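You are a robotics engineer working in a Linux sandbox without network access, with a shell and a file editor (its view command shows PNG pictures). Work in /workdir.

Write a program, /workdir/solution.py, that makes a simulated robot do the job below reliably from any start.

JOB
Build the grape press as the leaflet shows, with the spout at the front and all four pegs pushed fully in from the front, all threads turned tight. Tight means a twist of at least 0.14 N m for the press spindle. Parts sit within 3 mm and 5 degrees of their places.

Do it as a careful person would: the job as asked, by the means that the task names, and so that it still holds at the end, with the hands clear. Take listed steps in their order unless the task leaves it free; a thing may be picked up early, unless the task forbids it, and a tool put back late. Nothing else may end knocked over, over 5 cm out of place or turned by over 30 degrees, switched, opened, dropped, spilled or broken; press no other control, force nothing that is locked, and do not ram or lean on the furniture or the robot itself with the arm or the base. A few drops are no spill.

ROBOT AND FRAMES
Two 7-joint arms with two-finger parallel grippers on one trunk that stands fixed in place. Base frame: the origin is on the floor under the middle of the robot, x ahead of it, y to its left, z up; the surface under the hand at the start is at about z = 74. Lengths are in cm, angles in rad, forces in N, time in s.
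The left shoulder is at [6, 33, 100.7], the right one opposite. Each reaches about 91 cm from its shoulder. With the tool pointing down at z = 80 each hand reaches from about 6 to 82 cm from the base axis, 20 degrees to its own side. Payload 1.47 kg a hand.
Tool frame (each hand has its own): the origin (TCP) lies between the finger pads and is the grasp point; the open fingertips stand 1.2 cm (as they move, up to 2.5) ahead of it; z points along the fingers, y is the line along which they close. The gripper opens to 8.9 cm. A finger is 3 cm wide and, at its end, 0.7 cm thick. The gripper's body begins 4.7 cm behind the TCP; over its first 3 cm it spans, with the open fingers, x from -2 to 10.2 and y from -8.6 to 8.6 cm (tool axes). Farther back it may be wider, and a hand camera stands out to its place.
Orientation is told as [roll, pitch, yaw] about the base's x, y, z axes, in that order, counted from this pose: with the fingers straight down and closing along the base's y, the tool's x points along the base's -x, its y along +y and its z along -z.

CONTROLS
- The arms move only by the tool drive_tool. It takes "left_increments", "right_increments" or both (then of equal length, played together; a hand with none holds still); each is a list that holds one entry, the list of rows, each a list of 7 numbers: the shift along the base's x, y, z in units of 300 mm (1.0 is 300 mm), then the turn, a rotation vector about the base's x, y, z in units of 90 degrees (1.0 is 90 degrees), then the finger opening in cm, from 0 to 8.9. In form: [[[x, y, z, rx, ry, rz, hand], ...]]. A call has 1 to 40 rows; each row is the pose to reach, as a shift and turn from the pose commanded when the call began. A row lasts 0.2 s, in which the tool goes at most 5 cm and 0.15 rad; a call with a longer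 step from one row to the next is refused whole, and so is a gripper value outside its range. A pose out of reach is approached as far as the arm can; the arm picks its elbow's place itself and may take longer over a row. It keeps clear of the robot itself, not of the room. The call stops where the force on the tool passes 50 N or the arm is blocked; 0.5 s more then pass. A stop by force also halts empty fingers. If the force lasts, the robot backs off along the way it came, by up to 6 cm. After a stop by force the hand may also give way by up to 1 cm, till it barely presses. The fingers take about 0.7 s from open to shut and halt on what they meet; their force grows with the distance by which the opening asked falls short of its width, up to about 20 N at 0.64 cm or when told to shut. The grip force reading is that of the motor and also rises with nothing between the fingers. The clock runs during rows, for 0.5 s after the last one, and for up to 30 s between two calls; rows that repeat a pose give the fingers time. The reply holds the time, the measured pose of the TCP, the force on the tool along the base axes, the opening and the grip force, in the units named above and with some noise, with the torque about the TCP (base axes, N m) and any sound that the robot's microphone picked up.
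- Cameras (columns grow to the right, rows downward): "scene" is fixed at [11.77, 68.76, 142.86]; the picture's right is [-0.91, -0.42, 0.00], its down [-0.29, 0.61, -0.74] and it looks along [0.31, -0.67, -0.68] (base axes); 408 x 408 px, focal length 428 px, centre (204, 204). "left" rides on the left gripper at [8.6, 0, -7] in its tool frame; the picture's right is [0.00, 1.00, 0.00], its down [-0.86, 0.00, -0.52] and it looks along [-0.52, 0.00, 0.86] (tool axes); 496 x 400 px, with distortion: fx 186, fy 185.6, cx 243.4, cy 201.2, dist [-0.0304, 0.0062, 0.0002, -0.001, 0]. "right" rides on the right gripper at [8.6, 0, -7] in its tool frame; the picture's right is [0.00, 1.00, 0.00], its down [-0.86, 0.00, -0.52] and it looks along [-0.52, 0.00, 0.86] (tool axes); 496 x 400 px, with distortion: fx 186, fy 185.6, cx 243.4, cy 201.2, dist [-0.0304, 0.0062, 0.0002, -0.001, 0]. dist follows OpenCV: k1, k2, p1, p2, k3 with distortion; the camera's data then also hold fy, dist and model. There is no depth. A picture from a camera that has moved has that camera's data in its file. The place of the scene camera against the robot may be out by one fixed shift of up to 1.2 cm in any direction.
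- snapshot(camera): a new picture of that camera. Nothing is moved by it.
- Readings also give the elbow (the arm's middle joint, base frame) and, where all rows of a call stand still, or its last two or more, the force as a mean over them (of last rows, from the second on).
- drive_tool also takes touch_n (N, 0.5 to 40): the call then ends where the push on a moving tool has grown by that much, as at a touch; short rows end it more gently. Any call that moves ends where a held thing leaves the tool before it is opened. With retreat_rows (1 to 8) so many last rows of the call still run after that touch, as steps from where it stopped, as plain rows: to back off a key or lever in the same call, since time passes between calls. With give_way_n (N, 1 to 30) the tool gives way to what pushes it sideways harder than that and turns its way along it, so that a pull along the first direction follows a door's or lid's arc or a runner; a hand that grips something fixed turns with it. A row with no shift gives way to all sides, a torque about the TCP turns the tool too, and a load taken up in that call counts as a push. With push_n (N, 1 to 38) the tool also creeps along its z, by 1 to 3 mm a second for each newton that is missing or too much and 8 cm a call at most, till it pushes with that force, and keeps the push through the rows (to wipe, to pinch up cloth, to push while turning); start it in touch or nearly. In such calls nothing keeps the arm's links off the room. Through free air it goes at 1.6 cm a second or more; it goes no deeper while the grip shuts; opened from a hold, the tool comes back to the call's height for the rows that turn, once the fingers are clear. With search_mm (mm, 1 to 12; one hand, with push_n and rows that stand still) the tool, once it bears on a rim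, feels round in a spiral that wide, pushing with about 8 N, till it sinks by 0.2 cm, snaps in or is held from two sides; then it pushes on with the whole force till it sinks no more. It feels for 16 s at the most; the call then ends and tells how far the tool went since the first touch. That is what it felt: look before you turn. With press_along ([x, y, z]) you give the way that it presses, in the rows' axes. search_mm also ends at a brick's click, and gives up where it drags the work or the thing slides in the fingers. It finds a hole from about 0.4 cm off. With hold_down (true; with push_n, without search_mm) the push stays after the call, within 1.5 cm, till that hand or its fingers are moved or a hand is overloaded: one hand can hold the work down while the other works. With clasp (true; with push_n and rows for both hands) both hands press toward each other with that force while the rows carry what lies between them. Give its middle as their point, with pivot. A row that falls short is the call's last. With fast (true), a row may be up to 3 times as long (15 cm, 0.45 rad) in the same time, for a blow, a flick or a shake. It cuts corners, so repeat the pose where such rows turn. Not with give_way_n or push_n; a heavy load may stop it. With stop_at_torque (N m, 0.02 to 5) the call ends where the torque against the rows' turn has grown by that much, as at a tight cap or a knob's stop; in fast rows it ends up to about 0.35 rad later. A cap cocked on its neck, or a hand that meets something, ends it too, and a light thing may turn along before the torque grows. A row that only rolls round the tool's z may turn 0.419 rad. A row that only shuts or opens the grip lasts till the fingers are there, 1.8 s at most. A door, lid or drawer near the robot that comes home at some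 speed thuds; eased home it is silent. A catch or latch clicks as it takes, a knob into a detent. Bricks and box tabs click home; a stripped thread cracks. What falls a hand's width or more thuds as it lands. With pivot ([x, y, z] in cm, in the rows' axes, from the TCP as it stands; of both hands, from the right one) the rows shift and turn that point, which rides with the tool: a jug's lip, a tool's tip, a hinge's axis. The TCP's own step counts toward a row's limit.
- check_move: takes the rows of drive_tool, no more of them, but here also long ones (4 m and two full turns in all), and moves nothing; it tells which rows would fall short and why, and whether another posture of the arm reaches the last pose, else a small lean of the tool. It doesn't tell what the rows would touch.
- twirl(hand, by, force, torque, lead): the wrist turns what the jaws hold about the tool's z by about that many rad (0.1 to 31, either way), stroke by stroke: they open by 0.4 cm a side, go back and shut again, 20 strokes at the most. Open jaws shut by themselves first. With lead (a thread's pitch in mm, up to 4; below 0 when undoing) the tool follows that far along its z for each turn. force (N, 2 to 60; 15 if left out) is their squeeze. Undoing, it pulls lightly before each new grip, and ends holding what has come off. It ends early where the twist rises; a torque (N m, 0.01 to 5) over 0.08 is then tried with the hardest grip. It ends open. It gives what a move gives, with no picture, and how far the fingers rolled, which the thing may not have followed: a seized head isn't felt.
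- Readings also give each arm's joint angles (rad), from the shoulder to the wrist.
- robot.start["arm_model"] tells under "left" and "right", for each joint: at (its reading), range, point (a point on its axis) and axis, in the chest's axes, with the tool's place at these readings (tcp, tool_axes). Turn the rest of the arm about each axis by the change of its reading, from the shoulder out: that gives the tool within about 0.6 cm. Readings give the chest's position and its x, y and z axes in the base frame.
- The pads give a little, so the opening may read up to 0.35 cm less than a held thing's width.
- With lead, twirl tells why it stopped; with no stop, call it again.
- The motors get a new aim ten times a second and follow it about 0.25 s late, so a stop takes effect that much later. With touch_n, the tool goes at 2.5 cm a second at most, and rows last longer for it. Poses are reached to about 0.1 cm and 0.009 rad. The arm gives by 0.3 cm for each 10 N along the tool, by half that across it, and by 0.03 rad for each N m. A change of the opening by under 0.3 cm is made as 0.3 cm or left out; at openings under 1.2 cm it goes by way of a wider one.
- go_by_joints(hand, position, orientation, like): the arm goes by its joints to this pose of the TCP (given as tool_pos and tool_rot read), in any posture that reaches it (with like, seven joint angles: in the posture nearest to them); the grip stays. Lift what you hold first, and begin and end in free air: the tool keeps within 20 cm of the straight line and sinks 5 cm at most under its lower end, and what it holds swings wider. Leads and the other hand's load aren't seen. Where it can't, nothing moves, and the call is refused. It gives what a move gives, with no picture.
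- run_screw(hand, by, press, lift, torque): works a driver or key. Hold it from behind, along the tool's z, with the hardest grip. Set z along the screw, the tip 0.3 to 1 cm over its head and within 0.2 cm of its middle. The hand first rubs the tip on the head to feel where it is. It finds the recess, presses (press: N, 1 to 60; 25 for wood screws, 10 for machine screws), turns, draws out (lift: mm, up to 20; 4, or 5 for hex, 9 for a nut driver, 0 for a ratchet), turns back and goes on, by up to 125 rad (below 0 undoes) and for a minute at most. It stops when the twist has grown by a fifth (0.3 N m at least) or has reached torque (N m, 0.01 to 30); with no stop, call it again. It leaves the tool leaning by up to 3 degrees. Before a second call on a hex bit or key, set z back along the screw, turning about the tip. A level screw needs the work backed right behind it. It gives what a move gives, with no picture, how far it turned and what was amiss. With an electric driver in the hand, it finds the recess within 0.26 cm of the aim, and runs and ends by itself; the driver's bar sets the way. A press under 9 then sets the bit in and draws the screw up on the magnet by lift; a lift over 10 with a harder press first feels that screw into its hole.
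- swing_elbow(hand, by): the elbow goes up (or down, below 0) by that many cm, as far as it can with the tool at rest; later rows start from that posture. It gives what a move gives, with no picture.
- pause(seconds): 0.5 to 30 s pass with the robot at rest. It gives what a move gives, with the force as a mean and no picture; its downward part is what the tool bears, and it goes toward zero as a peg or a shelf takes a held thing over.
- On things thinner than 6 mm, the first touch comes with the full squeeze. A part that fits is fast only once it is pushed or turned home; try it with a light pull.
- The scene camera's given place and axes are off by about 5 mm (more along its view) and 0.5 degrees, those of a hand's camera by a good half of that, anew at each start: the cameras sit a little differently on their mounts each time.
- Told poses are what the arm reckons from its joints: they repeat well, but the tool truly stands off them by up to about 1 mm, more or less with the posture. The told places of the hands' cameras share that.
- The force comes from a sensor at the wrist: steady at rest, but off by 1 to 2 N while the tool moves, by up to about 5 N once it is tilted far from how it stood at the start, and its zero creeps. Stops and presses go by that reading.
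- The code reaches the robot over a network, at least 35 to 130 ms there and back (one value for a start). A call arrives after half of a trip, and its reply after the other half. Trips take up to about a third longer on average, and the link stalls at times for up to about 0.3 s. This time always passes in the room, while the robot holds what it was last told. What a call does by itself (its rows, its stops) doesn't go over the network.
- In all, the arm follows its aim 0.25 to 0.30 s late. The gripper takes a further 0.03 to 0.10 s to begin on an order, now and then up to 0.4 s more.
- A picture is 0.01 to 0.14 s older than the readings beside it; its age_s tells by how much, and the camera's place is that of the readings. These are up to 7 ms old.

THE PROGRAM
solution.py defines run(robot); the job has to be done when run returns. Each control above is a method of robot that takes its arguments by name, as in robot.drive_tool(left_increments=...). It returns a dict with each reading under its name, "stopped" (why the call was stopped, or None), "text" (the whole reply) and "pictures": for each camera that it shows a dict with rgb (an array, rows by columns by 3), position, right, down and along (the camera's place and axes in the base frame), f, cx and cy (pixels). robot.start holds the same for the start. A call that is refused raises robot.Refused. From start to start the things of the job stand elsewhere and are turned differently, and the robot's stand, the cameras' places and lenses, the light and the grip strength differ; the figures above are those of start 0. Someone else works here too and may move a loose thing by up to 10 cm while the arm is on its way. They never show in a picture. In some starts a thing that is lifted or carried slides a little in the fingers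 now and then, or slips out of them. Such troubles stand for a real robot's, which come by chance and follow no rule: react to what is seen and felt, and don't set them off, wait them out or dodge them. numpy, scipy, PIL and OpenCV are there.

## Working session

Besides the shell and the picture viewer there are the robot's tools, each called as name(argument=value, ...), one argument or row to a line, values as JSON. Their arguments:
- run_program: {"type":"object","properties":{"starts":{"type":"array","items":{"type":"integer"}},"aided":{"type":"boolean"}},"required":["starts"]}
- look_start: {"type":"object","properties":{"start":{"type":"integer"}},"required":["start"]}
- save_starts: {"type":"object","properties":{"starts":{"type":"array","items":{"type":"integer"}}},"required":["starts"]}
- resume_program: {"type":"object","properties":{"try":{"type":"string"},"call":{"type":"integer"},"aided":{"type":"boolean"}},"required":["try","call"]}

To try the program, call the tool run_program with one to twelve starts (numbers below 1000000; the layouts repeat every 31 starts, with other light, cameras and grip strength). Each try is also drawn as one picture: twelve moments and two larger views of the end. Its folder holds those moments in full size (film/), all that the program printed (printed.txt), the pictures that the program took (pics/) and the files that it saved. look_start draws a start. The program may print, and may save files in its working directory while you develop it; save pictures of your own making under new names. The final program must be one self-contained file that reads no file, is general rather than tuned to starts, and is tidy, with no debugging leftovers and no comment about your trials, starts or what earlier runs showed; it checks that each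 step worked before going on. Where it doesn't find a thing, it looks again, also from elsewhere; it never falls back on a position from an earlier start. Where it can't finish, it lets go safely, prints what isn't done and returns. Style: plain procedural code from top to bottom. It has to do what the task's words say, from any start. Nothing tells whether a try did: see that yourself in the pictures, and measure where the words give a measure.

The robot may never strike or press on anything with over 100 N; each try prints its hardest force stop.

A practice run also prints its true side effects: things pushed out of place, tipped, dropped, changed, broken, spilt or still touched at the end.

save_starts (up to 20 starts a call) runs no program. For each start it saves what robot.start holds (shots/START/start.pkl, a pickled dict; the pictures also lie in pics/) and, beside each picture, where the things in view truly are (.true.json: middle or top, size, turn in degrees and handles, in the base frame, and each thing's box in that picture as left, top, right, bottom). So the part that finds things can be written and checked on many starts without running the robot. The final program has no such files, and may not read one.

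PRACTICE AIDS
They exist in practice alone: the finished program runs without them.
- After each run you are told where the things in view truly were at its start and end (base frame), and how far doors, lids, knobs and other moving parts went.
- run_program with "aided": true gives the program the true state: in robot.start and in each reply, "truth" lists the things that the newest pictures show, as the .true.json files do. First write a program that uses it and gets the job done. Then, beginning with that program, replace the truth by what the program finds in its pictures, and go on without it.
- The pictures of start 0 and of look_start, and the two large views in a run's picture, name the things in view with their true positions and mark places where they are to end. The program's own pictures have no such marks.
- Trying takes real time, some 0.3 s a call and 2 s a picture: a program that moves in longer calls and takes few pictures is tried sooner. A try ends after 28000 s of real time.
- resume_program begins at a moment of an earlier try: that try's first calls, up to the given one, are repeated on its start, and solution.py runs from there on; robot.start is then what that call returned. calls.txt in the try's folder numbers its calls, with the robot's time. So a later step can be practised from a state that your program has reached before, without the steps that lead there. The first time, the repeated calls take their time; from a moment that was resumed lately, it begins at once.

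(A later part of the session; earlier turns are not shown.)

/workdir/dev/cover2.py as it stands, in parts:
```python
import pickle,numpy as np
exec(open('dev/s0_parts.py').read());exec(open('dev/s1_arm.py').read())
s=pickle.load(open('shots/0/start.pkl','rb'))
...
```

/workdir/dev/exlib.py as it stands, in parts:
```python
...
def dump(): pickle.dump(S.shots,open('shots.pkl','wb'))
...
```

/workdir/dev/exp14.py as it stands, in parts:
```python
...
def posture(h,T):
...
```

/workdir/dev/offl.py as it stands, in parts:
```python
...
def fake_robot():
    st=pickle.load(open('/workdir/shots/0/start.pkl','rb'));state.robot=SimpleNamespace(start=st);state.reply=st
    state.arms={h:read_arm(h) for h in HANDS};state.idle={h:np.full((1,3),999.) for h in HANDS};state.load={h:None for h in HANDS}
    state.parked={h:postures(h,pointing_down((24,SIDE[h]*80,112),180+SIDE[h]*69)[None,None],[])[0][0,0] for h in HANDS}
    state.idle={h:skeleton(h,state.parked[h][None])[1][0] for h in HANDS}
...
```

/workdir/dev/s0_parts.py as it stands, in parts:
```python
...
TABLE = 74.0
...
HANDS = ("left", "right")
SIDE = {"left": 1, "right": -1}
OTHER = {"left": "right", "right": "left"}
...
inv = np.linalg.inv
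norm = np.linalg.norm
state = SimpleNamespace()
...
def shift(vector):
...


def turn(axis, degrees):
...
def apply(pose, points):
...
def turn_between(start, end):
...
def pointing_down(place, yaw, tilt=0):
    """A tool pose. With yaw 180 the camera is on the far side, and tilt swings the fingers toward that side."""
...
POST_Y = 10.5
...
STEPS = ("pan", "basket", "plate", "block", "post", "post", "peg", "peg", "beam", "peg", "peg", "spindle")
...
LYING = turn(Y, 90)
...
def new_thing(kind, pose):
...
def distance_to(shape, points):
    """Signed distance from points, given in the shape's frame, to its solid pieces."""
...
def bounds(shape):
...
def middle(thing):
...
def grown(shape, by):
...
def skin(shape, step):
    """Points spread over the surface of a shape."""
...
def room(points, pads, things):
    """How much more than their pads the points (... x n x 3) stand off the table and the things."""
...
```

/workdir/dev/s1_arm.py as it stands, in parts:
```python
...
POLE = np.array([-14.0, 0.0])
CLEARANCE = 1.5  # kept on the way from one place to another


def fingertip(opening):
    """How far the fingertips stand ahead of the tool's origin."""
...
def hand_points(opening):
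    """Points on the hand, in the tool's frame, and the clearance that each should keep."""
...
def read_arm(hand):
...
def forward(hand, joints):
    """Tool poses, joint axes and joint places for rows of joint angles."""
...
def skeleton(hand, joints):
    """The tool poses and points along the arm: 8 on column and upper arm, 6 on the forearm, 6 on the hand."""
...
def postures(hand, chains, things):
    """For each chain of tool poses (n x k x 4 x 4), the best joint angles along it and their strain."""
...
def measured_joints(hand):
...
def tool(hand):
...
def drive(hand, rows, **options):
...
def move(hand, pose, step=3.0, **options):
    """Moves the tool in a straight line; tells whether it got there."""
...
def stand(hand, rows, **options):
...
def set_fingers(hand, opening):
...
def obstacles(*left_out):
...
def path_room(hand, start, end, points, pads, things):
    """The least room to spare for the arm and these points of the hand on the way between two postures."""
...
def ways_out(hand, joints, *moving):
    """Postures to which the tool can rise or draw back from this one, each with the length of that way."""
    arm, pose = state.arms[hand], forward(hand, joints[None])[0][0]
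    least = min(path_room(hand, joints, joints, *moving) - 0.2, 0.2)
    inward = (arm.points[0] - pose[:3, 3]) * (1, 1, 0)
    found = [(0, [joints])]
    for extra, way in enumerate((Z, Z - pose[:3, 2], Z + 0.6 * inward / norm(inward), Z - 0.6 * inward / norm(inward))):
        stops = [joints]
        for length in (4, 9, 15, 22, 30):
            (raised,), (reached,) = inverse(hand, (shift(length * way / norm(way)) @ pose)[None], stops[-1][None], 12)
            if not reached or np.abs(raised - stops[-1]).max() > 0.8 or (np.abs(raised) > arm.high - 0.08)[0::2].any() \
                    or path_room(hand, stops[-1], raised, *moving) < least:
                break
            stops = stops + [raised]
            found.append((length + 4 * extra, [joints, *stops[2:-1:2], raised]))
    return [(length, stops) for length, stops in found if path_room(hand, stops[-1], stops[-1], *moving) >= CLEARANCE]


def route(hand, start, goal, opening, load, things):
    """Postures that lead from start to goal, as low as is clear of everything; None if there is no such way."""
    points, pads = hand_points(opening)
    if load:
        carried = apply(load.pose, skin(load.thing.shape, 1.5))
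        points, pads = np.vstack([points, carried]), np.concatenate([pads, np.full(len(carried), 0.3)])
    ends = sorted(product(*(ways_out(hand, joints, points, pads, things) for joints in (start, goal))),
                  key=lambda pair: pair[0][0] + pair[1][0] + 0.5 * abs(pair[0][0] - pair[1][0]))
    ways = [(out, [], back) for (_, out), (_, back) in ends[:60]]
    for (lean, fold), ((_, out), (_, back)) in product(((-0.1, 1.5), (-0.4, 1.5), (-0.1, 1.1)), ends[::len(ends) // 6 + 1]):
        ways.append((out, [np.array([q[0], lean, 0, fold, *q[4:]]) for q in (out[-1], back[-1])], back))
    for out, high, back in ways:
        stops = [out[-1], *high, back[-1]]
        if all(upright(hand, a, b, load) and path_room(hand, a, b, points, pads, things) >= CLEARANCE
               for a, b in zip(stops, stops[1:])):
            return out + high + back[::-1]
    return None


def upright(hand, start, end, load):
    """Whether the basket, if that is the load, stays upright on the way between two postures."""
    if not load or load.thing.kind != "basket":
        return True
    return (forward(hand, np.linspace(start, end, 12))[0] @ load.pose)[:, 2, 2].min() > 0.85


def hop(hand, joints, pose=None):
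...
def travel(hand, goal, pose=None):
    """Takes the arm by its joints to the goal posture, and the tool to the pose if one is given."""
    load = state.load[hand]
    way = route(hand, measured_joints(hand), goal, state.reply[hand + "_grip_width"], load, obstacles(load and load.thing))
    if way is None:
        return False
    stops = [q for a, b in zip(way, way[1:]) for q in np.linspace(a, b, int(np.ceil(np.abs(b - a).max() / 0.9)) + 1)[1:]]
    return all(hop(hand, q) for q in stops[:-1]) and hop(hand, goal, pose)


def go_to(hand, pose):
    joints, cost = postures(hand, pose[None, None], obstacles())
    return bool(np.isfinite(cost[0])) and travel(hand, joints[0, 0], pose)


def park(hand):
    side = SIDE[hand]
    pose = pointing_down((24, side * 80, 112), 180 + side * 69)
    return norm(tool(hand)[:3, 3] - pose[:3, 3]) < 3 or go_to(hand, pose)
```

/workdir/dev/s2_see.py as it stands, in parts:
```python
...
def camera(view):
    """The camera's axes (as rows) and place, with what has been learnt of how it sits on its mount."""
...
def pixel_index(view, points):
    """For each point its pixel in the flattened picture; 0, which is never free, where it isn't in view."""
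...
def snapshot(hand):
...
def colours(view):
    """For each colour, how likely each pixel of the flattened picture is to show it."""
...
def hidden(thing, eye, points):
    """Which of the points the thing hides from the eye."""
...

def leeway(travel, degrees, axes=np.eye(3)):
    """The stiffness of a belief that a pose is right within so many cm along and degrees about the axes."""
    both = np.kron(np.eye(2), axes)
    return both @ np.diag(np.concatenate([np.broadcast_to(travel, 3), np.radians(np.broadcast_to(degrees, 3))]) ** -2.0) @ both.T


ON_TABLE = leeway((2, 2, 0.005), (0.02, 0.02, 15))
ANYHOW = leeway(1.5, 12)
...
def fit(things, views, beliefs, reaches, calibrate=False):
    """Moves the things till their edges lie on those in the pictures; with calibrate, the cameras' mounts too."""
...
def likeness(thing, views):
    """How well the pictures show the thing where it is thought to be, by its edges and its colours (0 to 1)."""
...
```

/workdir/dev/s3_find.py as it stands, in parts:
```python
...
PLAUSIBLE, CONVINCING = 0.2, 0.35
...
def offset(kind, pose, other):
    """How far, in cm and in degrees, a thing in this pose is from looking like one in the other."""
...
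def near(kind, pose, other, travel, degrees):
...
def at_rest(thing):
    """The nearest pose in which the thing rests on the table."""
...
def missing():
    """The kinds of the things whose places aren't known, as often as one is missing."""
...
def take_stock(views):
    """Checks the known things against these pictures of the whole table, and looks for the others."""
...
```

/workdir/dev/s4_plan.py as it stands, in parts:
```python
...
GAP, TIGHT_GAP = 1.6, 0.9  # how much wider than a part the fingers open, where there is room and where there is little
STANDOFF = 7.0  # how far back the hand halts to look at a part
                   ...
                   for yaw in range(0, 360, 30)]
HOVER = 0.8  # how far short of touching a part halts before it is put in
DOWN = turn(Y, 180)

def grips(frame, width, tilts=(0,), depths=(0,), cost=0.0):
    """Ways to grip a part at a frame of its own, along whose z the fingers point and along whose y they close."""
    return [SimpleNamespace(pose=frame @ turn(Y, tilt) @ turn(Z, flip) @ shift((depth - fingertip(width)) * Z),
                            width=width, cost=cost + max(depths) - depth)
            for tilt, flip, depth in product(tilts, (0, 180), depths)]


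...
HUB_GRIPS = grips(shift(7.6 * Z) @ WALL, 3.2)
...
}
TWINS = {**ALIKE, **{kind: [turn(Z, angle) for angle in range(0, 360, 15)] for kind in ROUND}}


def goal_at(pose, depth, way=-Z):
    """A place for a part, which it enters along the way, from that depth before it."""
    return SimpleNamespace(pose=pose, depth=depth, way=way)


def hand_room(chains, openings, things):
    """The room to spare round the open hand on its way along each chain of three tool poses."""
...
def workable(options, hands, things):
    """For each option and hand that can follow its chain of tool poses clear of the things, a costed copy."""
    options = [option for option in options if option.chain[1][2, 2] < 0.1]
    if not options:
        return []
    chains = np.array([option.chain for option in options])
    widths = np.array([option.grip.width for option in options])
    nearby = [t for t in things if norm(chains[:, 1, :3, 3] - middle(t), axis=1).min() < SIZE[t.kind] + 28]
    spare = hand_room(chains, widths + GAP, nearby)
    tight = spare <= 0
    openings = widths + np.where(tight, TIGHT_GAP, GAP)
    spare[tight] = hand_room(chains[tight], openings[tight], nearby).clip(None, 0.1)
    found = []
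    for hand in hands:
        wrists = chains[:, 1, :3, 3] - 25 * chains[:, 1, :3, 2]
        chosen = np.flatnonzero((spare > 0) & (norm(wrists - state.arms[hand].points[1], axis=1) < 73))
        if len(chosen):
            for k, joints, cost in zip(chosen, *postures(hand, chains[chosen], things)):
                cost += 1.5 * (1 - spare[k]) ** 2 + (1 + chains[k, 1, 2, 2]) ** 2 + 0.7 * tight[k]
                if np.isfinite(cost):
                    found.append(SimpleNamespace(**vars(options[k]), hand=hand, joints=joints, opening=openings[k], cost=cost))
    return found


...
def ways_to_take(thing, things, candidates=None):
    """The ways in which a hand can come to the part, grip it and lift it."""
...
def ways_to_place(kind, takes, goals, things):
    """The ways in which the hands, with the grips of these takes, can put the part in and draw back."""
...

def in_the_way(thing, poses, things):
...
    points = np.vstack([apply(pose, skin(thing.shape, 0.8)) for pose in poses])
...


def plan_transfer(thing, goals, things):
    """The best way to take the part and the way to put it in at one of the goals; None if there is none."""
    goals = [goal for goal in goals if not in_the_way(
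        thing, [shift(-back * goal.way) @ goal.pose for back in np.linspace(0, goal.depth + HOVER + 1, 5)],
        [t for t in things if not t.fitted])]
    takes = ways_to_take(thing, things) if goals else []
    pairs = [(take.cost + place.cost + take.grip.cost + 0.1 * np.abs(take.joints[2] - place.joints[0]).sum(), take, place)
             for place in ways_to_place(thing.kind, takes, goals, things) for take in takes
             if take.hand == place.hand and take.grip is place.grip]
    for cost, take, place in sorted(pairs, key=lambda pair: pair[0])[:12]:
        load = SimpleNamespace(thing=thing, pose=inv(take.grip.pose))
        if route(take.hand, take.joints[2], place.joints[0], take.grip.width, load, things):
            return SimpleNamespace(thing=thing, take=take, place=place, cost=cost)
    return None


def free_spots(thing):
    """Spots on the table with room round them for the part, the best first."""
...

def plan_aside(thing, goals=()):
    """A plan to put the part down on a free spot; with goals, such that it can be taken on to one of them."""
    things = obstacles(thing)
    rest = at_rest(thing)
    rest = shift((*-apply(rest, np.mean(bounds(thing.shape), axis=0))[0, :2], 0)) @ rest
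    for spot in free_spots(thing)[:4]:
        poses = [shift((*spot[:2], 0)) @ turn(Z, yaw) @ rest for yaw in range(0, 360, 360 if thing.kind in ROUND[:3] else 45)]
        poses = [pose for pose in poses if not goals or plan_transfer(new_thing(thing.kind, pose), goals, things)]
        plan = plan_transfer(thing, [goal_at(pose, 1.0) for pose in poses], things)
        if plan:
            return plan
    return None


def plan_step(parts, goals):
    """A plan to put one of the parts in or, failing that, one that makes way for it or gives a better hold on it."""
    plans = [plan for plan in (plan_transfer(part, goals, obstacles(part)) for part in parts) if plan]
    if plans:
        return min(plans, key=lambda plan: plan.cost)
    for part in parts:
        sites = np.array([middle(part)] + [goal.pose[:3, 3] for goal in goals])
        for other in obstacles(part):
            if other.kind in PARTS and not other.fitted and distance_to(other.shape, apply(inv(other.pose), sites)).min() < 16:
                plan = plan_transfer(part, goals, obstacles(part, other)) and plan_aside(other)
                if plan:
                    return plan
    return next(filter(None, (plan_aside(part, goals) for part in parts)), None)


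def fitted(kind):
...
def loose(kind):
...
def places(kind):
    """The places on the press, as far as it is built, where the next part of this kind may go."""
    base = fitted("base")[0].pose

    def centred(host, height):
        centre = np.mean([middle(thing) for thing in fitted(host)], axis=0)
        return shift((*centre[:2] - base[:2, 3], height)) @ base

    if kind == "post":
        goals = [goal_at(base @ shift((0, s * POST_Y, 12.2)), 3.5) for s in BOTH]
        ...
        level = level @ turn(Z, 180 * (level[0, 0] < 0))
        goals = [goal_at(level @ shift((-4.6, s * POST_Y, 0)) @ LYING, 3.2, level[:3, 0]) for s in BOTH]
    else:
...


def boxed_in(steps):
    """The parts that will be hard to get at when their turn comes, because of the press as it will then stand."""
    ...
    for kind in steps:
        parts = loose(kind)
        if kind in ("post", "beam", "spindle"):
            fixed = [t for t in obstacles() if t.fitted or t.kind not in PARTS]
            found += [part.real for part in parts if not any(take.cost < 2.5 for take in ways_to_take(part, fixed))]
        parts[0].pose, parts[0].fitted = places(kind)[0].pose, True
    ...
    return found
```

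```bash
cd /workdir/dev; python3 - <<'E'
def sub(f,a,b,n=1):
    s=open(f).read(); assert a in s,(f,a); open(f,'w').write(s.replace(a,b) if n==0 else s.replace(a,b,n))
# --- arm
s=open('s1_arm.py').read()
a=s.index('def route');b=s.index('def upright')
s=s[:a]+'''def route(hand, start, goal, opening, load, things):
    """Postures that lead from start to goal: with a load as low as is clear, else well above the table."""
    points, pads = hand_points(opening)
    if load:
        carried = apply(load.pose, skin(load.thing.shape, 1.5))
        points, pads = np.vstack([points, carried]), np.concatenate([pads, np.full(len(carried), 0.3)])
    ends = sorted(product(*(ways_out(hand, joints, points, pads, things) for joints in (start, goal))),
                  key=lambda pair: pair[0][0] + pair[1][0] + 0.5 * abs(pair[0][0] - pair[1][0]))
    places = forward(hand, np.array([start, goal]))[0][:, :3, 3]
    far = not load and norm(places[0] - places[1]) > 20
    for avoided in ([things + [UNSEEN], things] if far else [things]):
        free = {id(stops): path_room(hand, stops[-1], stops[-1], points, pads, avoided) >= CLEARANCE
                for stops in {id(stops): stops for pair in ends for _, stops in pair}.values()}
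        pairs = [(out, back) for (_, out), (_, back) in ends if free[id(out)] and free[id(back)]]
        ways = [(out, [], back) for out, back in pairs[:60]]
        for (lean, fold), (out, back) in product(((-0.1, 1.5), (-0.4, 1.5), (-0.1, 1.1)), pairs[::len(pairs) // 6 + 1]):
            ways.append((out, [np.array([q[0], lean, 0, fold, *q[4:]]) for q in (out[-1], back[-1])], back))
        for out, high, back in ways:
            stops = [out[-1], *high, back[-1]]
            if all(upright(hand, a, b, load) and path_room(hand, a, b, points, pads, avoided) >= CLEARANCE
                   for a, b in zip(stops, stops[1:])):
                return out + high + back[::-1]
    return None


'''+s[b:]
s=s.replace("    return [(length, stops) for length, stops in found if path_room(hand, stops[-1], stops[-1], *moving) >= CLEARANCE]\n","    return found\n")
s=s.replace("CLEARANCE = 1.5  # kept on the way from one place to another\n","CLEARANCE = 1.5  # kept on the way from one place to another\nUNSEEN = new_thing(\"unseen\", shift(TABLE * Z))  # where things may stand that aren't known\n")
a=s.index('def go_to')
s=s[:a]+'''def go_to(hand, pose):
    """Takes the empty hand to a pose in free air; tells whether it got there."""
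    points, pads = hand_points(state.opening[hand])
    joints, cost = postures(hand, pose[None, None], obstacles())
    return np.isfinite(cost[0]) and room(apply(pose, points), pads, obstacles()) > 1 and travel(hand, joints[0, 0], pose)


def park(hand):
    """Takes the arm out of the other one's way, to the side of the table."""
    side = SIDE[hand]
    pose = pointing_down((24, side * 80, 112), 180 + side * 69)
    parked = norm(tool(hand)[:3, 3] - pose[:3, 3]) < 3 or go_to(hand, pose)
    state.idle[hand] = skeleton(hand, measured_joints(hand)[None])[1][0]
    return parked
'''
open('s1_arm.py','w').write(s)
# --- see
sub('s2_see.py','''def leeway(travel, degrees, axes=np.eye(3)):
    """The stiffness of a belief that a pose is right within so many cm along and degrees about the axes."""
    both = np.kron(np.eye(2), axes)
    return both @ np.diag(np.concatenate([np.broadcast_to(travel, 3), np.radians(np.broadcast_to(degrees, 3))]) ** -2.0) @ both.T
''','''def leeway(travel, degrees, axes=np.eye(3), pivot=np.zeros(3)):
    """The stiffness of a belief that a pose is right within so many cm along and degrees about the axes.

    The pivot, given from the thing's middle, is the point that this holds for.
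    """
    motion = np.kron(np.eye(2), axes.T)
    motion[:3, 3:] = axes.T @ np.cross(np.eye(3), pivot).T
    spread = np.concatenate([np.broadcast_to(travel, 3), np.radians(np.broadcast_to(degrees, 3))])
    return motion.T @ np.diag(spread ** -2.0) @ motion
''')
# --- plan
sub('s4_plan.py',"                            width=width, cost=cost + max(depths) - depth)","                            width=width, openings=(width + GAP, width + TIGHT_GAP), cost=cost + max(depths) - depth)")
sub('s4_plan.py','''    widths = np.array([option.grip.width for option in options])
''','''    wide, narrow = np.transpose([option.grip.openings for option in options])
''')
sub('s4_plan.py','hand_room(chains, widths + GAP, nearby)','hand_room(chains, wide, nearby)')
sub('s4_plan.py','openings = widths + np.where(tight, TIGHT_GAP, GAP)','openings = np.where(tight, narrow, wide)')
sub('s4_plan.py','''                if np.isfinite(cost):
''','''                cost += sum(2 for pose in state.shunned if np.allclose(pose, chains[k, 1], atol=SHUNNED_WITHIN))
                if np.isfinite(cost):
''')
sub('s4_plan.py','''                cost += sum(2 for pose in state.shunned if np.allclose(pose, chains[k, 1], atol=SHUNNED_WITHIN))
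''','''                cost += 2 * sum(np.abs((pose - chains[k, 1]) * (6, 6, 6, 1)).max() < 1 for pose in state.shunned)
''')
sub('s4_plan.py','HOVER = 0.8  #','HOVER = 2.5  #')
sub('s4_plan.py','np.linspace(0, goal.depth + HOVER + 1, 5)','np.linspace(0, goal.depth + HOVER, 5)')
sub('s4_plan.py','TWINS = {','''PUSHES = [SimpleNamespace(pose=shift(-2 * Z) @ turn(Y, tilt) @ shift((1.5, 0, -fingertip(0))) @ turn(Z, flip),
                          openings=(0, 0), cost=abs(tilt - 40) / 40) for tilt in (25, 40, 55, 70) for flip in (0, 180)]
TWINS = {''')
sub('s4_plan.py','''def in_the_way(thing, poses, things):
    """Whether the part, in these poses, would run into one of the things."""
    points = np.vstack([apply(pose, skin(thing.shape, 0.8)) for pose in poses])
    return any(distance_to(t.shape, apply(inv(t.pose), points)).min() < 0 for t in things)
''','''def ways_to_push(peg, home, back):
    """The ways in which shut fingers can push the peg home, starting that far back; the best first."""
    options = []
    for push, twin in product(PUSHES, TWINS["peg"]):
        pose = home @ twin @ push.pose
        start = shift(-back * home[:3, 2]) @ pose
        options.append(SimpleNamespace(grip=push, chain=[start, pose, start @ shift(-4 * Z)]))
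    return sorted(workable(options, HANDS, obstacles(peg)), key=effort)


def effort(way):
    """The cost of a way, with that of getting there from the arm's present posture."""
    return way.cost + way.grip.cost + 0.15 * np.abs(way.joints[0] - measured_joints(way.hand)).sum()


def in_the_way(thing, poses, things):
    """Whether the part, in these poses, would run deeper into one of the things than it seems to be now."""
    surface = skin(thing.shape, 0.8)
    points = np.array([apply(pose, surface) for pose in [thing.pose, *poses]])
    gaps = [distance_to(t.shape, apply(inv(t.pose), points)).min(axis=1) for t in things]
    return any(gap[1:].min() < min(0, gap[0] - 0.05) for gap in gaps)
''')
sub('s4_plan.py','''        parts = loose(kind)
        if kind in''','''        parts = loose(kind)
        if not parts:
            break
        if kind in''')
sub('offl.py',"state.load={h:None for h in HANDS}","state.load={h:None for h in HANDS};state.shunned=[]")
E
cat > s5_do.py <<'E'

# ---------------------------------------------------------------- checking by eye

SURVEY = ((50, 60, 90, 30), (28, 44, 270, 15), (50, 45, 270, 15), (62, 30, 270, 30), (50, 30, 300, 30),
          (38, 30, 180, 30), (38, 15, 180, 30), (50, 15, 180, 30), (62, 15, 60, 30), (28, 12, 90, 15))
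NEAR_REACHES, FAR_REACHES = (5, 4, 3, 2.5), (14, 10, 8, 6, 4, 3, 2.5, 2.5)


def survey():
    """Looks over the whole table with both hand cameras, each time from other places, and takes stock."""
    views, varied = [], np.sin(2.2 * state.surveys)
    for hand in HANDS:
        park(OTHER[hand])
        set_fingers(hand, 0)
        for x, y, yaw, tilt in SURVEY:
            pose = pointing_down((x + 3 * varied, SIDE[hand] * (y - 4 * varied), 106), SIDE[hand] * yaw + 25 * varied, tilt)
            if go_to(hand, pose) or go_to(hand, shift(8 * Z) @ pose):
                views.append(snapshot(hand))
    take_stock(views)
    for base in loose("base"):
        base.pose, base.fitted = base.pose @ turn(Z, 180 * (base.pose[0, 0] < 0)), True
    state.surveys, state.stale = state.surveys + 1, False


def forget(thing):
    """Gives up on the thing's place, so that it will be looked for anew."""
    state.things = [t for t in state.things if t is not thing]
    state.stale = True


def refit(thing, views, narrow, wide):
    """Fits the thing to the pictures, by the wide belief only where that does clearly better; gives its likeness."""
    start, results = thing.pose, []
    for belief, reaches, bonus in ((narrow, NEAR_REACHES, 1.12), (wide, FAR_REACHES, 1.0)):
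        thing.pose = start
        fit([thing], views, [belief], reaches)
        results.append((likeness(thing, views), bonus, thing.pose))
    merit, _, thing.pose = max(results, key=lambda result: result[0] * result[1])
    return merit


def vanished(thing, view):
    """Whether the picture shows bare table where the thing is thought to be."""
    points = apply(thing.pose, skin(grown(thing.shape, -0.2), 0.6) * 1.0)
    points = points[(pixel_index(view, points) > 0) & (norm(points - view.place, axis=1) < 50)]
    for other in obstacles(thing):
        points = points[~hidden(other, camera(view)[1], points)]
    return len(points) > 25 and colours(view)["table"][pixel_index(view, points)].mean() > 0.6


def look(hand):
    """A new picture, in which it is also checked that nothing has been moved away."""
    view = snapshot(hand)
    for thing in state.things:
        if not thing.fitted and not any(load and load.thing is thing for load in state.load.values()) and vanished(thing, view):
            forget(thing)
    return view


def look_at_load(hand):
    """Finds how the part sits in the fingers; tells whether it is there."""
    load, pose = state.load[hand], tool(hand)
    load.thing.pose = pose @ load.pose
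    pivot = pose[:3, 3] + fingertip(load.width) * pose[:3, 2] - middle(load.thing)
    by_wall = load.thing.kind in ("pan", "basket")
    beliefs = [leeway(scale * np.array([0.12, 0.03, 0.12]), scale * np.array([1 if by_wall else 0.3, 1, 0.3 + by_wall]),
                      pose[:3, :3], pivot) for scale in (1, 6)]
    merit = refit(load.thing, [look(hand)], *beliefs)
    load.pose = inv(pose) @ load.thing.pose
    return merit


# ---------------------------------------------------------------- taking and placing

def holding(hand):
    width = state.load[hand].width
    return abs(state.reply[hand + "_grip_width"] - width) < min(0.45, width / 2)


def come_to(way, opening):
    """Brings a hand, opened so far, to the first pose of a way."""
    if not park(OTHER[way.hand]):
        return False
    set_fingers(way.hand, opening)
    return travel(way.hand, way.joints[0], way.chain[0])


def draw_back(hand, opening):
    set_fingers(hand, opening)
    state.load[hand] = None
    move(hand, tool(hand) @ shift(-STANDOFF * Z), 1.5)


def pick_up(thing, take):
    """Looks at the part from close by, grips it and lifts it; tells whether the hand holds it."""
    hand = take.hand
    if not come_to(take, take.opening):
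        state.shunned.append(take.chain[1])
        return False
    view = look(hand)
    if refit(thing, [view], thing.belief + leeway(0.25, 1.5), thing.belief) < PLAUSIBLE:
        forget(thing)
    pose = thing.pose @ take.twin @ take.grip.pose
    if state.stale or np.abs((pose - take.chain[1]) * (8, 8, 8, 1)).max() > 0.6:
        return False
    if move(hand, pose @ shift(-4.5 * Z)) and move(hand, pose, 0.5, touch_n=6):
        set_fingers(hand, 0)
        state.load[hand] = SimpleNamespace(thing=thing, pose=inv(take.grip.pose), width=take.grip.width)
        if holding(hand):
            move(hand, take.chain[2] @ inv(take.chain[1]) @ pose, 1.0)
            return True
    draw_back(hand, take.opening)
    state.shunned.append(pose)
    state.stale = True
    return False


def insert(hand, goal, pose):
    """Moves the tool gently along the goal's way to the pose, feeling for the opening if need be."""
    def short():
        return (pose[:3, 3] - tool(hand)[:3, 3]) @ goal.way

    if not move(hand, shift(-(goal.depth + 0.6) * goal.way) @ pose, 0.7, touch_n=6):
        return False
    move(hand, shift(goal.overshoot * goal.way) @ pose, 0.2, touch_n=5)
    if short() > goal.slack and goal.snug and holding(hand):
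        stand(hand, 3, push_n=10, search_mm=5, press_along=goal.way.tolist())
    return short() <= goal.slack and holding(hand)


def deliver(hand, goals):
    """Carries the part in the hand to one of the goals and lets go of it there; gives that goal."""
    load = state.load[hand]
    for _ in range(4):
        if not holding(hand):
            break
        grip = SimpleNamespace(pose=inv(load.pose), openings=(load.width + GAP, load.width + TIGHT_GAP), cost=0)
        ways = ways_to_place(load.thing.kind, [SimpleNamespace(hand=hand, grip=grip)], goals, obstacles(load.thing))
        place = next((way for way in sorted(ways, key=effort)[:6]
                      if not holding(hand) or travel(hand, way.joints[0], way.chain[0])), None)
        if place is None or not holding(hand):
            break
        look_at_load(hand)
        pose = place.goal.pose @ place.twin @ inv(load.pose)
        if np.abs((pose - place.chain[1]) * (8, 8, 8, 1)).max() > 0.6:
            continue
        if insert(hand, place.goal, pose):
            load.thing.pose = tool(hand) @ load.pose
            draw_back(hand, place.opening)
            return place.goal
        move(hand, shift(-(place.goal.depth + HOVER) * place.goal.way) @ pose, 1.0)
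    return None


def put_down(hand):
    """Gets rid of the part in the hand on a free spot, or notes that it has been lost."""
    thing = state.load[hand].thing
    for poses in resting_places(thing):
        if holding(hand) and deliver(hand, [goal_at(pose) for pose in poses]):
            break
    if state.load[hand] and holding(hand):
        move(hand, shift((TABLE - tool(hand)[2, 3]) * Z) @ tool(hand), 0.4, touch_n=4)
        draw_back(hand, state.load[hand].width + GAP)
    state.load[hand] = None
    forget(thing)


def seated(hand, thing, goal):
    """Whether the part that has just been let go of is seen to sit at the goal."""
    if goal.snug and thing.kind != "peg":
        thing.pose = min((goal.pose @ twin for twin in TWINS[thing.kind]), key=lambda pose: norm(turn_between(pose, thing.pose)))
    thing.belief = ANYHOW if goal.snug else ON_TABLE
    thing.pose = thing.pose if goal.snug else at_rest(thing)
    thing.merit = refit(thing, [look(hand)], thing.belief + leeway(0.1, 0.7), thing.belief)
    if thing.merit < PLAUSIBLE:
        forget(thing)
    return thing.merit >= PLAUSIBLE and near(thing.kind, thing.pose, goal.pose, goal.slack + 0.15, 4)


def transfer(plan):
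    """Carries out a plan; gives the goal at which the part then sits."""
    hand = plan.take.hand
    if not pick_up(plan.thing, plan.take):
        return None
    goal = deliver(hand, plan.goals)
    if goal is None:
        put_down(hand)
    return goal if goal and seated(hand, plan.thing, goal) else None


# ---------------------------------------------------------------- pegs and spindle

def push_home(peg, home):
    """Pushes a peg that sticks in its hole fully in; tells whether it is felt and seen to be home."""
    way = home[:3, 2]
    for force in (30, 36, 40):
        out = (home[:3, 3] - peg.pose[:3, 3]) @ way
        push = next((push for push in ways_to_push(peg, home, out + 1.2)[:6] if come_to(push, 0)), None)
        if push is None:
            return False
        hand = push.hand
        move(hand, shift(1.4 * way) @ push.chain[1], 0.15, touch_n=force)
        short = (push.chain[1][:3, 3] - tool(hand)[:3, 3]) @ way
        move(hand, push.chain[0], 1.0)
        move(hand, push.chain[2])
        peg.pose = shift(-max(0, short) * way) @ home
        merit = refit(peg, [look(hand)], leeway((0.05, 0.05, 0.1), 0.5, home[:3, :3]), leeway((0.1, 0.1, 1.5), 1, home[:3, :3]))
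        if abs(short) < 0.4 and merit > PLAUSIBLE and near("peg", peg.pose, home, 0.25, 5):
            return True
        state.shunned.append(push.chain[1])
    return False


def twist(hand):
    return state.reply[hand + "_torque"][2]


def clockwise(hand, angle, step):
    """Rows that turn the tool clockwise, seen from above."""
    count = int(np.clip(np.ceil(abs(angle) / step), 1, 40))
    return [[0, 0, 0, 0, 0, -angle * k / count / (np.pi / 2), state.opening[hand]] for k in range(1, count + 1)]


def wrist_play(hand):
    """How far the wrist, pointing down, can still roll against and with the clock."""
    arm, joints = state.arms[hand], measured_joints(hand)
    play = np.array([joints[6] - arm.low[6], arm.high[6] - joints[6]]) - 0.2
    return play if forward(hand, joints[None])[1][0, 6, 2] < 0 else play[::-1]


def tighten():
    """Screws the spindle down by its hub, half a turn at a time; tells whether it ended tight."""
    spindle, nut = fitted("spindle")[0], fitted("beam")[0].pose[:2, 3]
    takes = sorted(ways_to_take(spindle, obstacles(spindle), HUB_GRIPS), key=effort)
    hand = next((take.hand for take in takes if come_to(take, take.opening)), None)
    if hand is None:
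        return False
    for _ in range(20):
        refit(spindle, [look(hand)], leeway((0.1, 0.1, 0.15), (1, 1, 3)), leeway((0.2, 0.2, 0.6), (2, 2, 20)))
        above = shift((*nut, spindle.pose[2, 3] + STANDOFF)) @ turn(Z, np.degrees(np.arctan2(*spindle.pose[1::-1, 0])))
        above = above @ HUB_GRIPS[0].pose
        back = wrist_play(hand)[0]
        roll = (back + turn_between(above, tool(hand))[2]) % np.pi - back
        drive(hand, clockwise(hand, roll, 0.4))
        above = min((above, above @ turn(Z, 180)), key=lambda pose: norm(turn_between(pose, tool(hand))))
        if move(hand, shift(-3.5 * Z) @ above) and move(hand, shift(-STANDOFF * Z) @ above, 0.5, touch_n=6):
            idle = twist(hand)
            set_fingers(hand, 0)
            start = tool(hand)
            if abs(state.reply[hand + "_grip_width"] - HUB_GRIPS[0].width) > 0.45:
                break
            if drive(hand, clockwise(hand, min(np.pi, wrist_play(hand)[1]), 0.2), push_n=4, stop_at_torque=0.1):
                while twist(hand) - idle < TIGHT and wrist_play(hand)[1] > 0.15:
                    if drive(hand, clockwise(hand, 0.15, 0.02), stop_at_torque=max(0.05, TIGHT + 0.03 - twist(hand) + idle)) \
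                            and twist(hand) - idle < 0.05:
                        break
            spindle.pose = tool(hand) @ inv(start) @ spindle.pose
            tight = twist(hand) - idle >= TIGHT
            draw_back(hand, HUB_GRIPS[0].openings[0])
            if tight:
                return True
        else:
            move(hand, above)
    draw_back(hand, HUB_GRIPS[0].openings[0])
    return False


# ---------------------------------------------------------------- the job

TIGHT = 0.28  # N m, twice what is asked


def begin(robot):
    """Reads the robot's state and takes both arms to the sides."""
    state.robot, state.reply = robot, robot.start
    state.arms = {hand: read_arm(hand) for hand in HANDS}
    state.opening = {hand: 0.0 for hand in HANDS}
    state.load = {hand: None for hand in HANDS}
    state.mounts = {hand: np.zeros(6) for hand in HANDS}
    state.things, state.clutter, state.shunned = [], [UNSEEN], []
    state.table, state.surveys, state.stale = None, 0, True
    for hand in HANDS:
        pose = tool(hand)
        move(hand, shift((0, SIDE[hand] * max(0, 34 - SIDE[hand] * pose[1, 3]), 108 - pose[2, 3])) @ pose)
    state.idle = {hand: skeleton(hand, measured_joints(hand)[None])[1][0] for hand in HANDS}
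    park("left")


def add_part(steps):
    """Does the first of these steps; tells whether the part is in its place."""
    kind = steps[0]
    for _ in range(10):
        if state.stale or not loose(kind) or not fitted("base"):
            survey()
            state.stale = bool(missing()) and state.surveys < 3
            if fitted("base") and not state.stale:
                for plan in filter(None, map(plan_aside, boxed_in(steps))):
                    transfer(plan)
            continue
        goals = places(kind)
        plan = plan_step(loose(kind), goals)
        goal = plan and transfer(plan)
        if goal and goal.snug:
            plan.thing.fitted = True
            return kind != "peg" or push_home(plan.thing, goal.pose @ shift(PEG_OUT * Z))
        state.stale |= plan is None
    return False


def run(robot):
    begin(robot)
    done = 0
    while done < len(STEPS) and add_part(STEPS[done:]):
        done += 1
    if done < len(STEPS):
        print("Not done: fitting", ", ".join(STEPS[done:]), "and tightening the spindle.")
    elif not tighten():
        print("Not done: the spindle isn't tight.")
    else:
        print("The press is built.")
    for hand in HANDS:
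        park(hand)
E
python3 - <<'E'
def sub(f,a,b,n=1):
    s=open(f).read(); assert a in s,(f,a); open(f,'w').write(s.replace(a,b) if n==0 else s.replace(a,b,n))
f='/workdir/dev/s4_plan.py'
sub(f,'''def goal_at(pose, depth, way=-Z):
    """A place for a part, which it enters along the way, from that depth before it."""
    return SimpleNamespace(pose=pose, depth=depth, way=way)
''','''def goal_at(pose, depth=0.0, way=-Z, slack=0.3, overshoot=0.35):
    """A place for a part, on the table or so deep in a seat; it is reached when no more than the slack is left."""
    return SimpleNamespace(pose=pose, depth=depth, way=way, snug=depth > 0, slack=slack if depth else 0.6, overshoot=overshoot)
''')
sub(f,'goal_at(level @ shift((-4.6, s * POST_Y, 0)) @ LYING, 3.2, level[:3, 0])','goal_at(level @ shift((-2.4 - PEG_OUT, s * POST_Y, 0)) @ LYING, 3.2, level[:3, 0], 0.8, 0)')
sub(f,'DOWN = turn','PEG_OUT = 2.2  # how far a peg is left sticking out before it is pushed home\nDOWN = turn')
sub(f,'return SimpleNamespace(thing=thing, take=take, place=place, cost=cost)','return SimpleNamespace(thing=thing, take=take, place=place, goals=goals, cost=cost)')
s=open(f).read()
a=s.index('def plan_aside');b=s.index('def plan_step')
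s=s[:a]+'''def resting_places(thing):
    """For each of a few free spots, the poses in which the part can be put down there."""
    rest = at_rest(thing)
    rest = shift((*-apply(rest, np.mean(bounds(thing.shape), axis=0))[0, :2], 0)) @ rest
    yaws = (0,) if thing.kind in ("basket", "plate", "block") else range(0, 360, 45)
    return [[shift((*spot[:2], 0)) @ turn(Z, yaw) @ rest for yaw in yaws] for spot in free_spots(thing)[:4]]


def plan_aside(thing, goals=()):
    """A plan to put the part down on a free spot; with goals, such that it can be taken on to one of them."""
    things = obstacles(thing)
    if not ways_to_take(thing, things):
        return None
    for poses in resting_places(thing):
        poses = [pose for pose in poses if not goals or plan_transfer(new_thing(thing.kind, pose), goals, things)]
        plan = plan_transfer(thing, [goal_at(pose) for pose in poses], things)
        if plan:
            return plan
    return None


'''+s[b:]
open(f,'w').write(s)
E
cat > debug.py <<'E'


# ---- DEBUG
import time as _time, pickle as _pickle, functools as _ft
np.set_printoptions(precision=2, suppress=True, linewidth=170)
_N={'must pan':'pan','grape basket':'basket','pressing plate':'plate','thrust block':'block','press beam':'beam','press post':'post','walnut peg':'peg','press spindle':'spindle'}
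_D=SimpleNamespace(truth=None,n=0,calls=0,log=open('log.txt','w'),last=None)
def _log(*a):
    print('%4.0f c%d'%(state.reply['t'],_D.calls),*a,file=_D.log,flush=True)
def _err(th):
    ts=[t for t in _D.truth or [] if _N.get(t['name'])==th.kind]
    if not ts: return ''
    t=min(ts,key=lambda t:norm(middle(th)-t['centre']));return 'err%s t%s'%(middle(th)-t['centre'],t.get('tilt'))
class _R:
    def __init__(s,r): s.r=r;s.start=r.start;s.Refused=r.Refused
    def __getattr__(s,n):
        def f(**k):
            _D.calls+=1
            try: o=getattr(s.r,n)(**k)
            except s.r.Refused as e: _log('REFUSED',n,str(e)[:200]);raise
            if n=='snapshot': _D.truth=o.get('truth');_D.last=o['pictures']
            else:
                x=[l for l in o['text'].split('\n') if any(w in l.lower() for w in('sound','short','heard','thud','click','felt','left the','sank','crack'))]
                if o['stopped'] or x: _log('   ~',n,{a:b for a,b in k.items() if 'incr' not in a and a not in('position','orientation','like')},str(o['stopped'])[:90],[l[:170] for l in x],'F',[o[h+'_wrist_force'] for h in HANDS if h in str(list(k)[0])+str(k.get('hand'))])
            return o
        return f
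def _wrap(name,before=None,after=None):
    f=globals()[name]
    def g(*a,**k):
        c=before(*a) if before else None;t=_time.time();r=f(*a,**k)
        if after: after(r,c,_time.time()-t,*a)
        return r
    globals()[name]=g
def _td(p): return 'tilt%.0f dir%.0f cam%s'%(np.degrees(np.arccos(np.clip(-p[2,2],-1,1))),np.degrees(np.arctan2(p[1,2],p[0,2])),p[:3,0].round(1))
def _dump(tag,**k):
    _D.n+=1;_pickle.dump(dict(tag=tag,things=[(t.kind,t.pose,t.fitted,t.belief) for t in state.things],clutter=[(t.kind,t.pose) for t in state.clutter],mounts=state.mounts,tints=state.tints,table=state.table,truth=_D.truth,reply={a:b for a,b in state.reply.items() if a!='pictures'},**k),open('d%03d_%s.pkl'%(_D.n,tag),'wb'))
def _snap(r,c,dt,hand): r.raw=(hand,_D.last[hand],{a:b for a,b in state.reply.items() if a!='pictures'},_D.truth)
_wrap('snapshot',after=_snap)
def _refit(r,c,dt,th,views,a,b):
    _dump('fit_'+th.kind,views=[v.raw for v in views],start=c,end=th.pose,kind=th.kind,beliefs=(a,b))
    cc=np.mean(bounds(th.shape),axis=0)
    _log('   fit#%d'%_D.n,th.kind,'m%.2f'%r,'moved',(apply(th.pose,cc)-apply(c,cc))[0],np.degrees(turn_between(c,th.pose)).round(1),_err(th))
_wrap('refit',lambda th,*a:th.pose,_refit)
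def _stock(r,c,dt,views):
    _dump('stock',views=[v.raw for v in views]);_log('STOCK#%d'%_D.n,len(views),'%.0fs'%dt,'missing',missing(),' '.join('%s%s%.2f'%(t.kind,middle(t).round(0)[:2],t.merit) for t in state.things if not t.fitted))
_wrap('take_stock',after=_stock)
_wrap('plan_step',after=lambda r,c,dt,parts,g:_log('PLAN',parts[0].kind,'%.0fs'%dt,r and (r.thing.kind,middle(r.thing).round(0),r.take.hand,round(r.cost,1),_td(r.take.chain[1]),_td(r.place.chain[1]),'' if r.place.goal.snug else 'ASIDE')) or (r is None and _dump('noplan')))
_wrap('boxed_in',after=lambda r,c,dt,s:r and _log('BOXED',[t.kind for t in r]))
_wrap('pick_up',after=lambda r,c,dt,th,tk:_log('  pick',th.kind,r,'w',state.reply[tk.hand+'_grip_width']))
_wrap('insert',after=lambda r,c,dt,h,g,p:_log('  insert',r,'off',tool(h)[:3,3]-p[:3,3],'F',state.reply[h+'_wrist_force'],'w',state.reply[h+'_grip_width']))
_wrap('seated',after=lambda r,c,dt,h,th,g:_log('  seated',r,np.round(offset(th.kind,th.pose,g.pose),2)))
_wrap('push_home',after=lambda r,c,dt,p,h:_log('  home',r))
_wrap('forget',after=lambda r,c,dt,th:_log('  FORGET',th.kind,middle(th).round(0)))
_wrap('put_down',before=lambda h:_log('  PUT DOWN',holding(h),state.reply[h+'_grip_width']))
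_wrap('travel',after=lambda r,c,dt,*a:r or _log('  TRAVEL FAILED',a[0],a[1]))
_wrap('draw_back',before=lambda h,o:fitted('spindle') and _log('  twist',state.reply[h+'_torque'],'z',tool(h)[2,3].round(2),'J7',measured_joints(h)[6]))
_run=run
def run(robot):
    t=_time.time()
    try: _run(_R(robot))
    finally: _log('END real %.0f'%(_time.time()-t))
E
cat > build.sh <<'E'
#!/bin/bash
# build.sh [final]
cd /workdir/dev
cat s0_parts.py s1_arm.py s2_see.py s3_find.py s4_plan.py s5_do.py > ../solution.py
[ "$1" = final ] || cat debug.py >> ../solution.py
python3 -m py_compile ../solution.py && wc -l ../solution.py
E
chmod +x build.sh; ./build.sh; python3 -c "
import pickle;s=pickle.load(open('/workdir/shots/0/start.pkl','rb'));print(s['arm_model']['left']['range'],list(s))"
```

```text
1613 ../solution.py
[[-3.05433, 3.05433], [-2.02458, 2.05949], [-3.05433, 3.05433], [-0.05236, 3.15905], [-3.05433, 3.05433], [-1.65806, 3.10669], [-3.05433, 3.05433]] ['stopped', 'text', 't', 'left_tool_pos', 'left_tool_rot', 'left_wrist_force', 'left_torque', 'left_grip_width', 'left_grip_force', 'left_joint angles', 'left_elbow', 'right_tool_pos', 'right_tool_rot', 'right_wrist_force', 'right_torque', 'right_grip_width', 'right_grip_force', 'right_joint angles', 'right_elbow', 'chest position', 'chest axes', 'pictures', 'arm_model']
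```

```bash
cd /workdir/dev; wc -l s?_*.py debug.py ../solution.py; grep -h '^def ' s?_*.py | sed 's/(.*//' | sort | uniq -d
```

```text
   182 s0_parts.py
   276 s1_arm.py
   281 s2_see.py
   231 s3_find.py
   260 s4_plan.py
   322 s5_do.py
    61 debug.py
  1613 ../solution.py
  3226 total
```

run_program(
  starts=[0],
  aided=true,
)

```text
start 0: the program ran to its end; ended at 436 s after 189 calls; force stops 0; side effects: none; picture: runs/020_start0/film.png
truly, at the start (base frame, cm): must pan middle [41.7, -36.9, 75.0], turned 21.0 degrees; grape basket middle [60.1, -24.4, 77.7], turned -32.0 degrees; pressing plate middle [39.0, -60.3, 76.1], turned -150.0 degrees; thrust block middle [57.7, -48.0, 75.2], turned -55.0 degrees; press beam middle [48.2, 27.5, 75.9], turned 86.0 degrees; press post middle [31.5, 31.2, 75.6], turned -67.0 degrees; walnut peg middle [37.4, 18.7, 76.5], turned -122.0 degrees; walnut peg middle [32.5, 10.9, 76.5], turned -122.0 degrees; press post middle [68.4, 6.6, 75.6], turned 179.0 degrees; walnut peg middle [35.0, 14.8, 76.5], turned -122.0 degrees; walnut peg middle [30.1, 7.0, 76.5], turned -122.0 degrees; press spindle middle [69.6, 21.4, 78.8], turned 92.0 degrees; peg holder middle [34.6, 12.4, 75.3], turned -122.0 degrees; post holder middle [59.5, 17.0, 75.9], turned -90.0 degrees
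truly, at the end (base frame, cm): must pan middle [48.8, -12.1, 81.0], turned -88.0 degrees; grape basket middle [50.1, -12.0, 84.1], turned -16.0 degrees; pressing plate middle [50.3, -12.0, 87.7], turned -81.0 degrees; thrust block middle [50.3, -12.0, 90.2], turned -5.0 degrees; press beam middle [48.2, 27.5, 75.9], turned 86.0 degrees; press post middle [50.0, -1.5, 86.2], turned -90.0 degrees; walnut peg middle [37.4, 18.7, 76.5], turned -122.0 degrees; walnut peg middle [32.5, 10.9, 76.5], turned -122.0 degrees; press post middle [68.4, 6.6, 75.6], turned 179.0 degrees; walnut peg middle [35.0, 14.8, 76.5], turned -122.0 degrees; walnut peg middle [30.1, 7.0, 76.5], turned -122.0 degrees; press spindle middle [69.6, 21.4, 78.8], turned 92.0 degrees; peg holder middle [34.6, 12.4, 75.3], turned -122.0 degrees; post holder middle [59.5, 17.0, 75.9], turned -90.0 degrees; press leaflet middle [84.9, -11.4, 87.3], turned -92.0 degrees
Not done: fitting post, peg, peg, beam, peg, peg, spindle and tightening the spindle.
```

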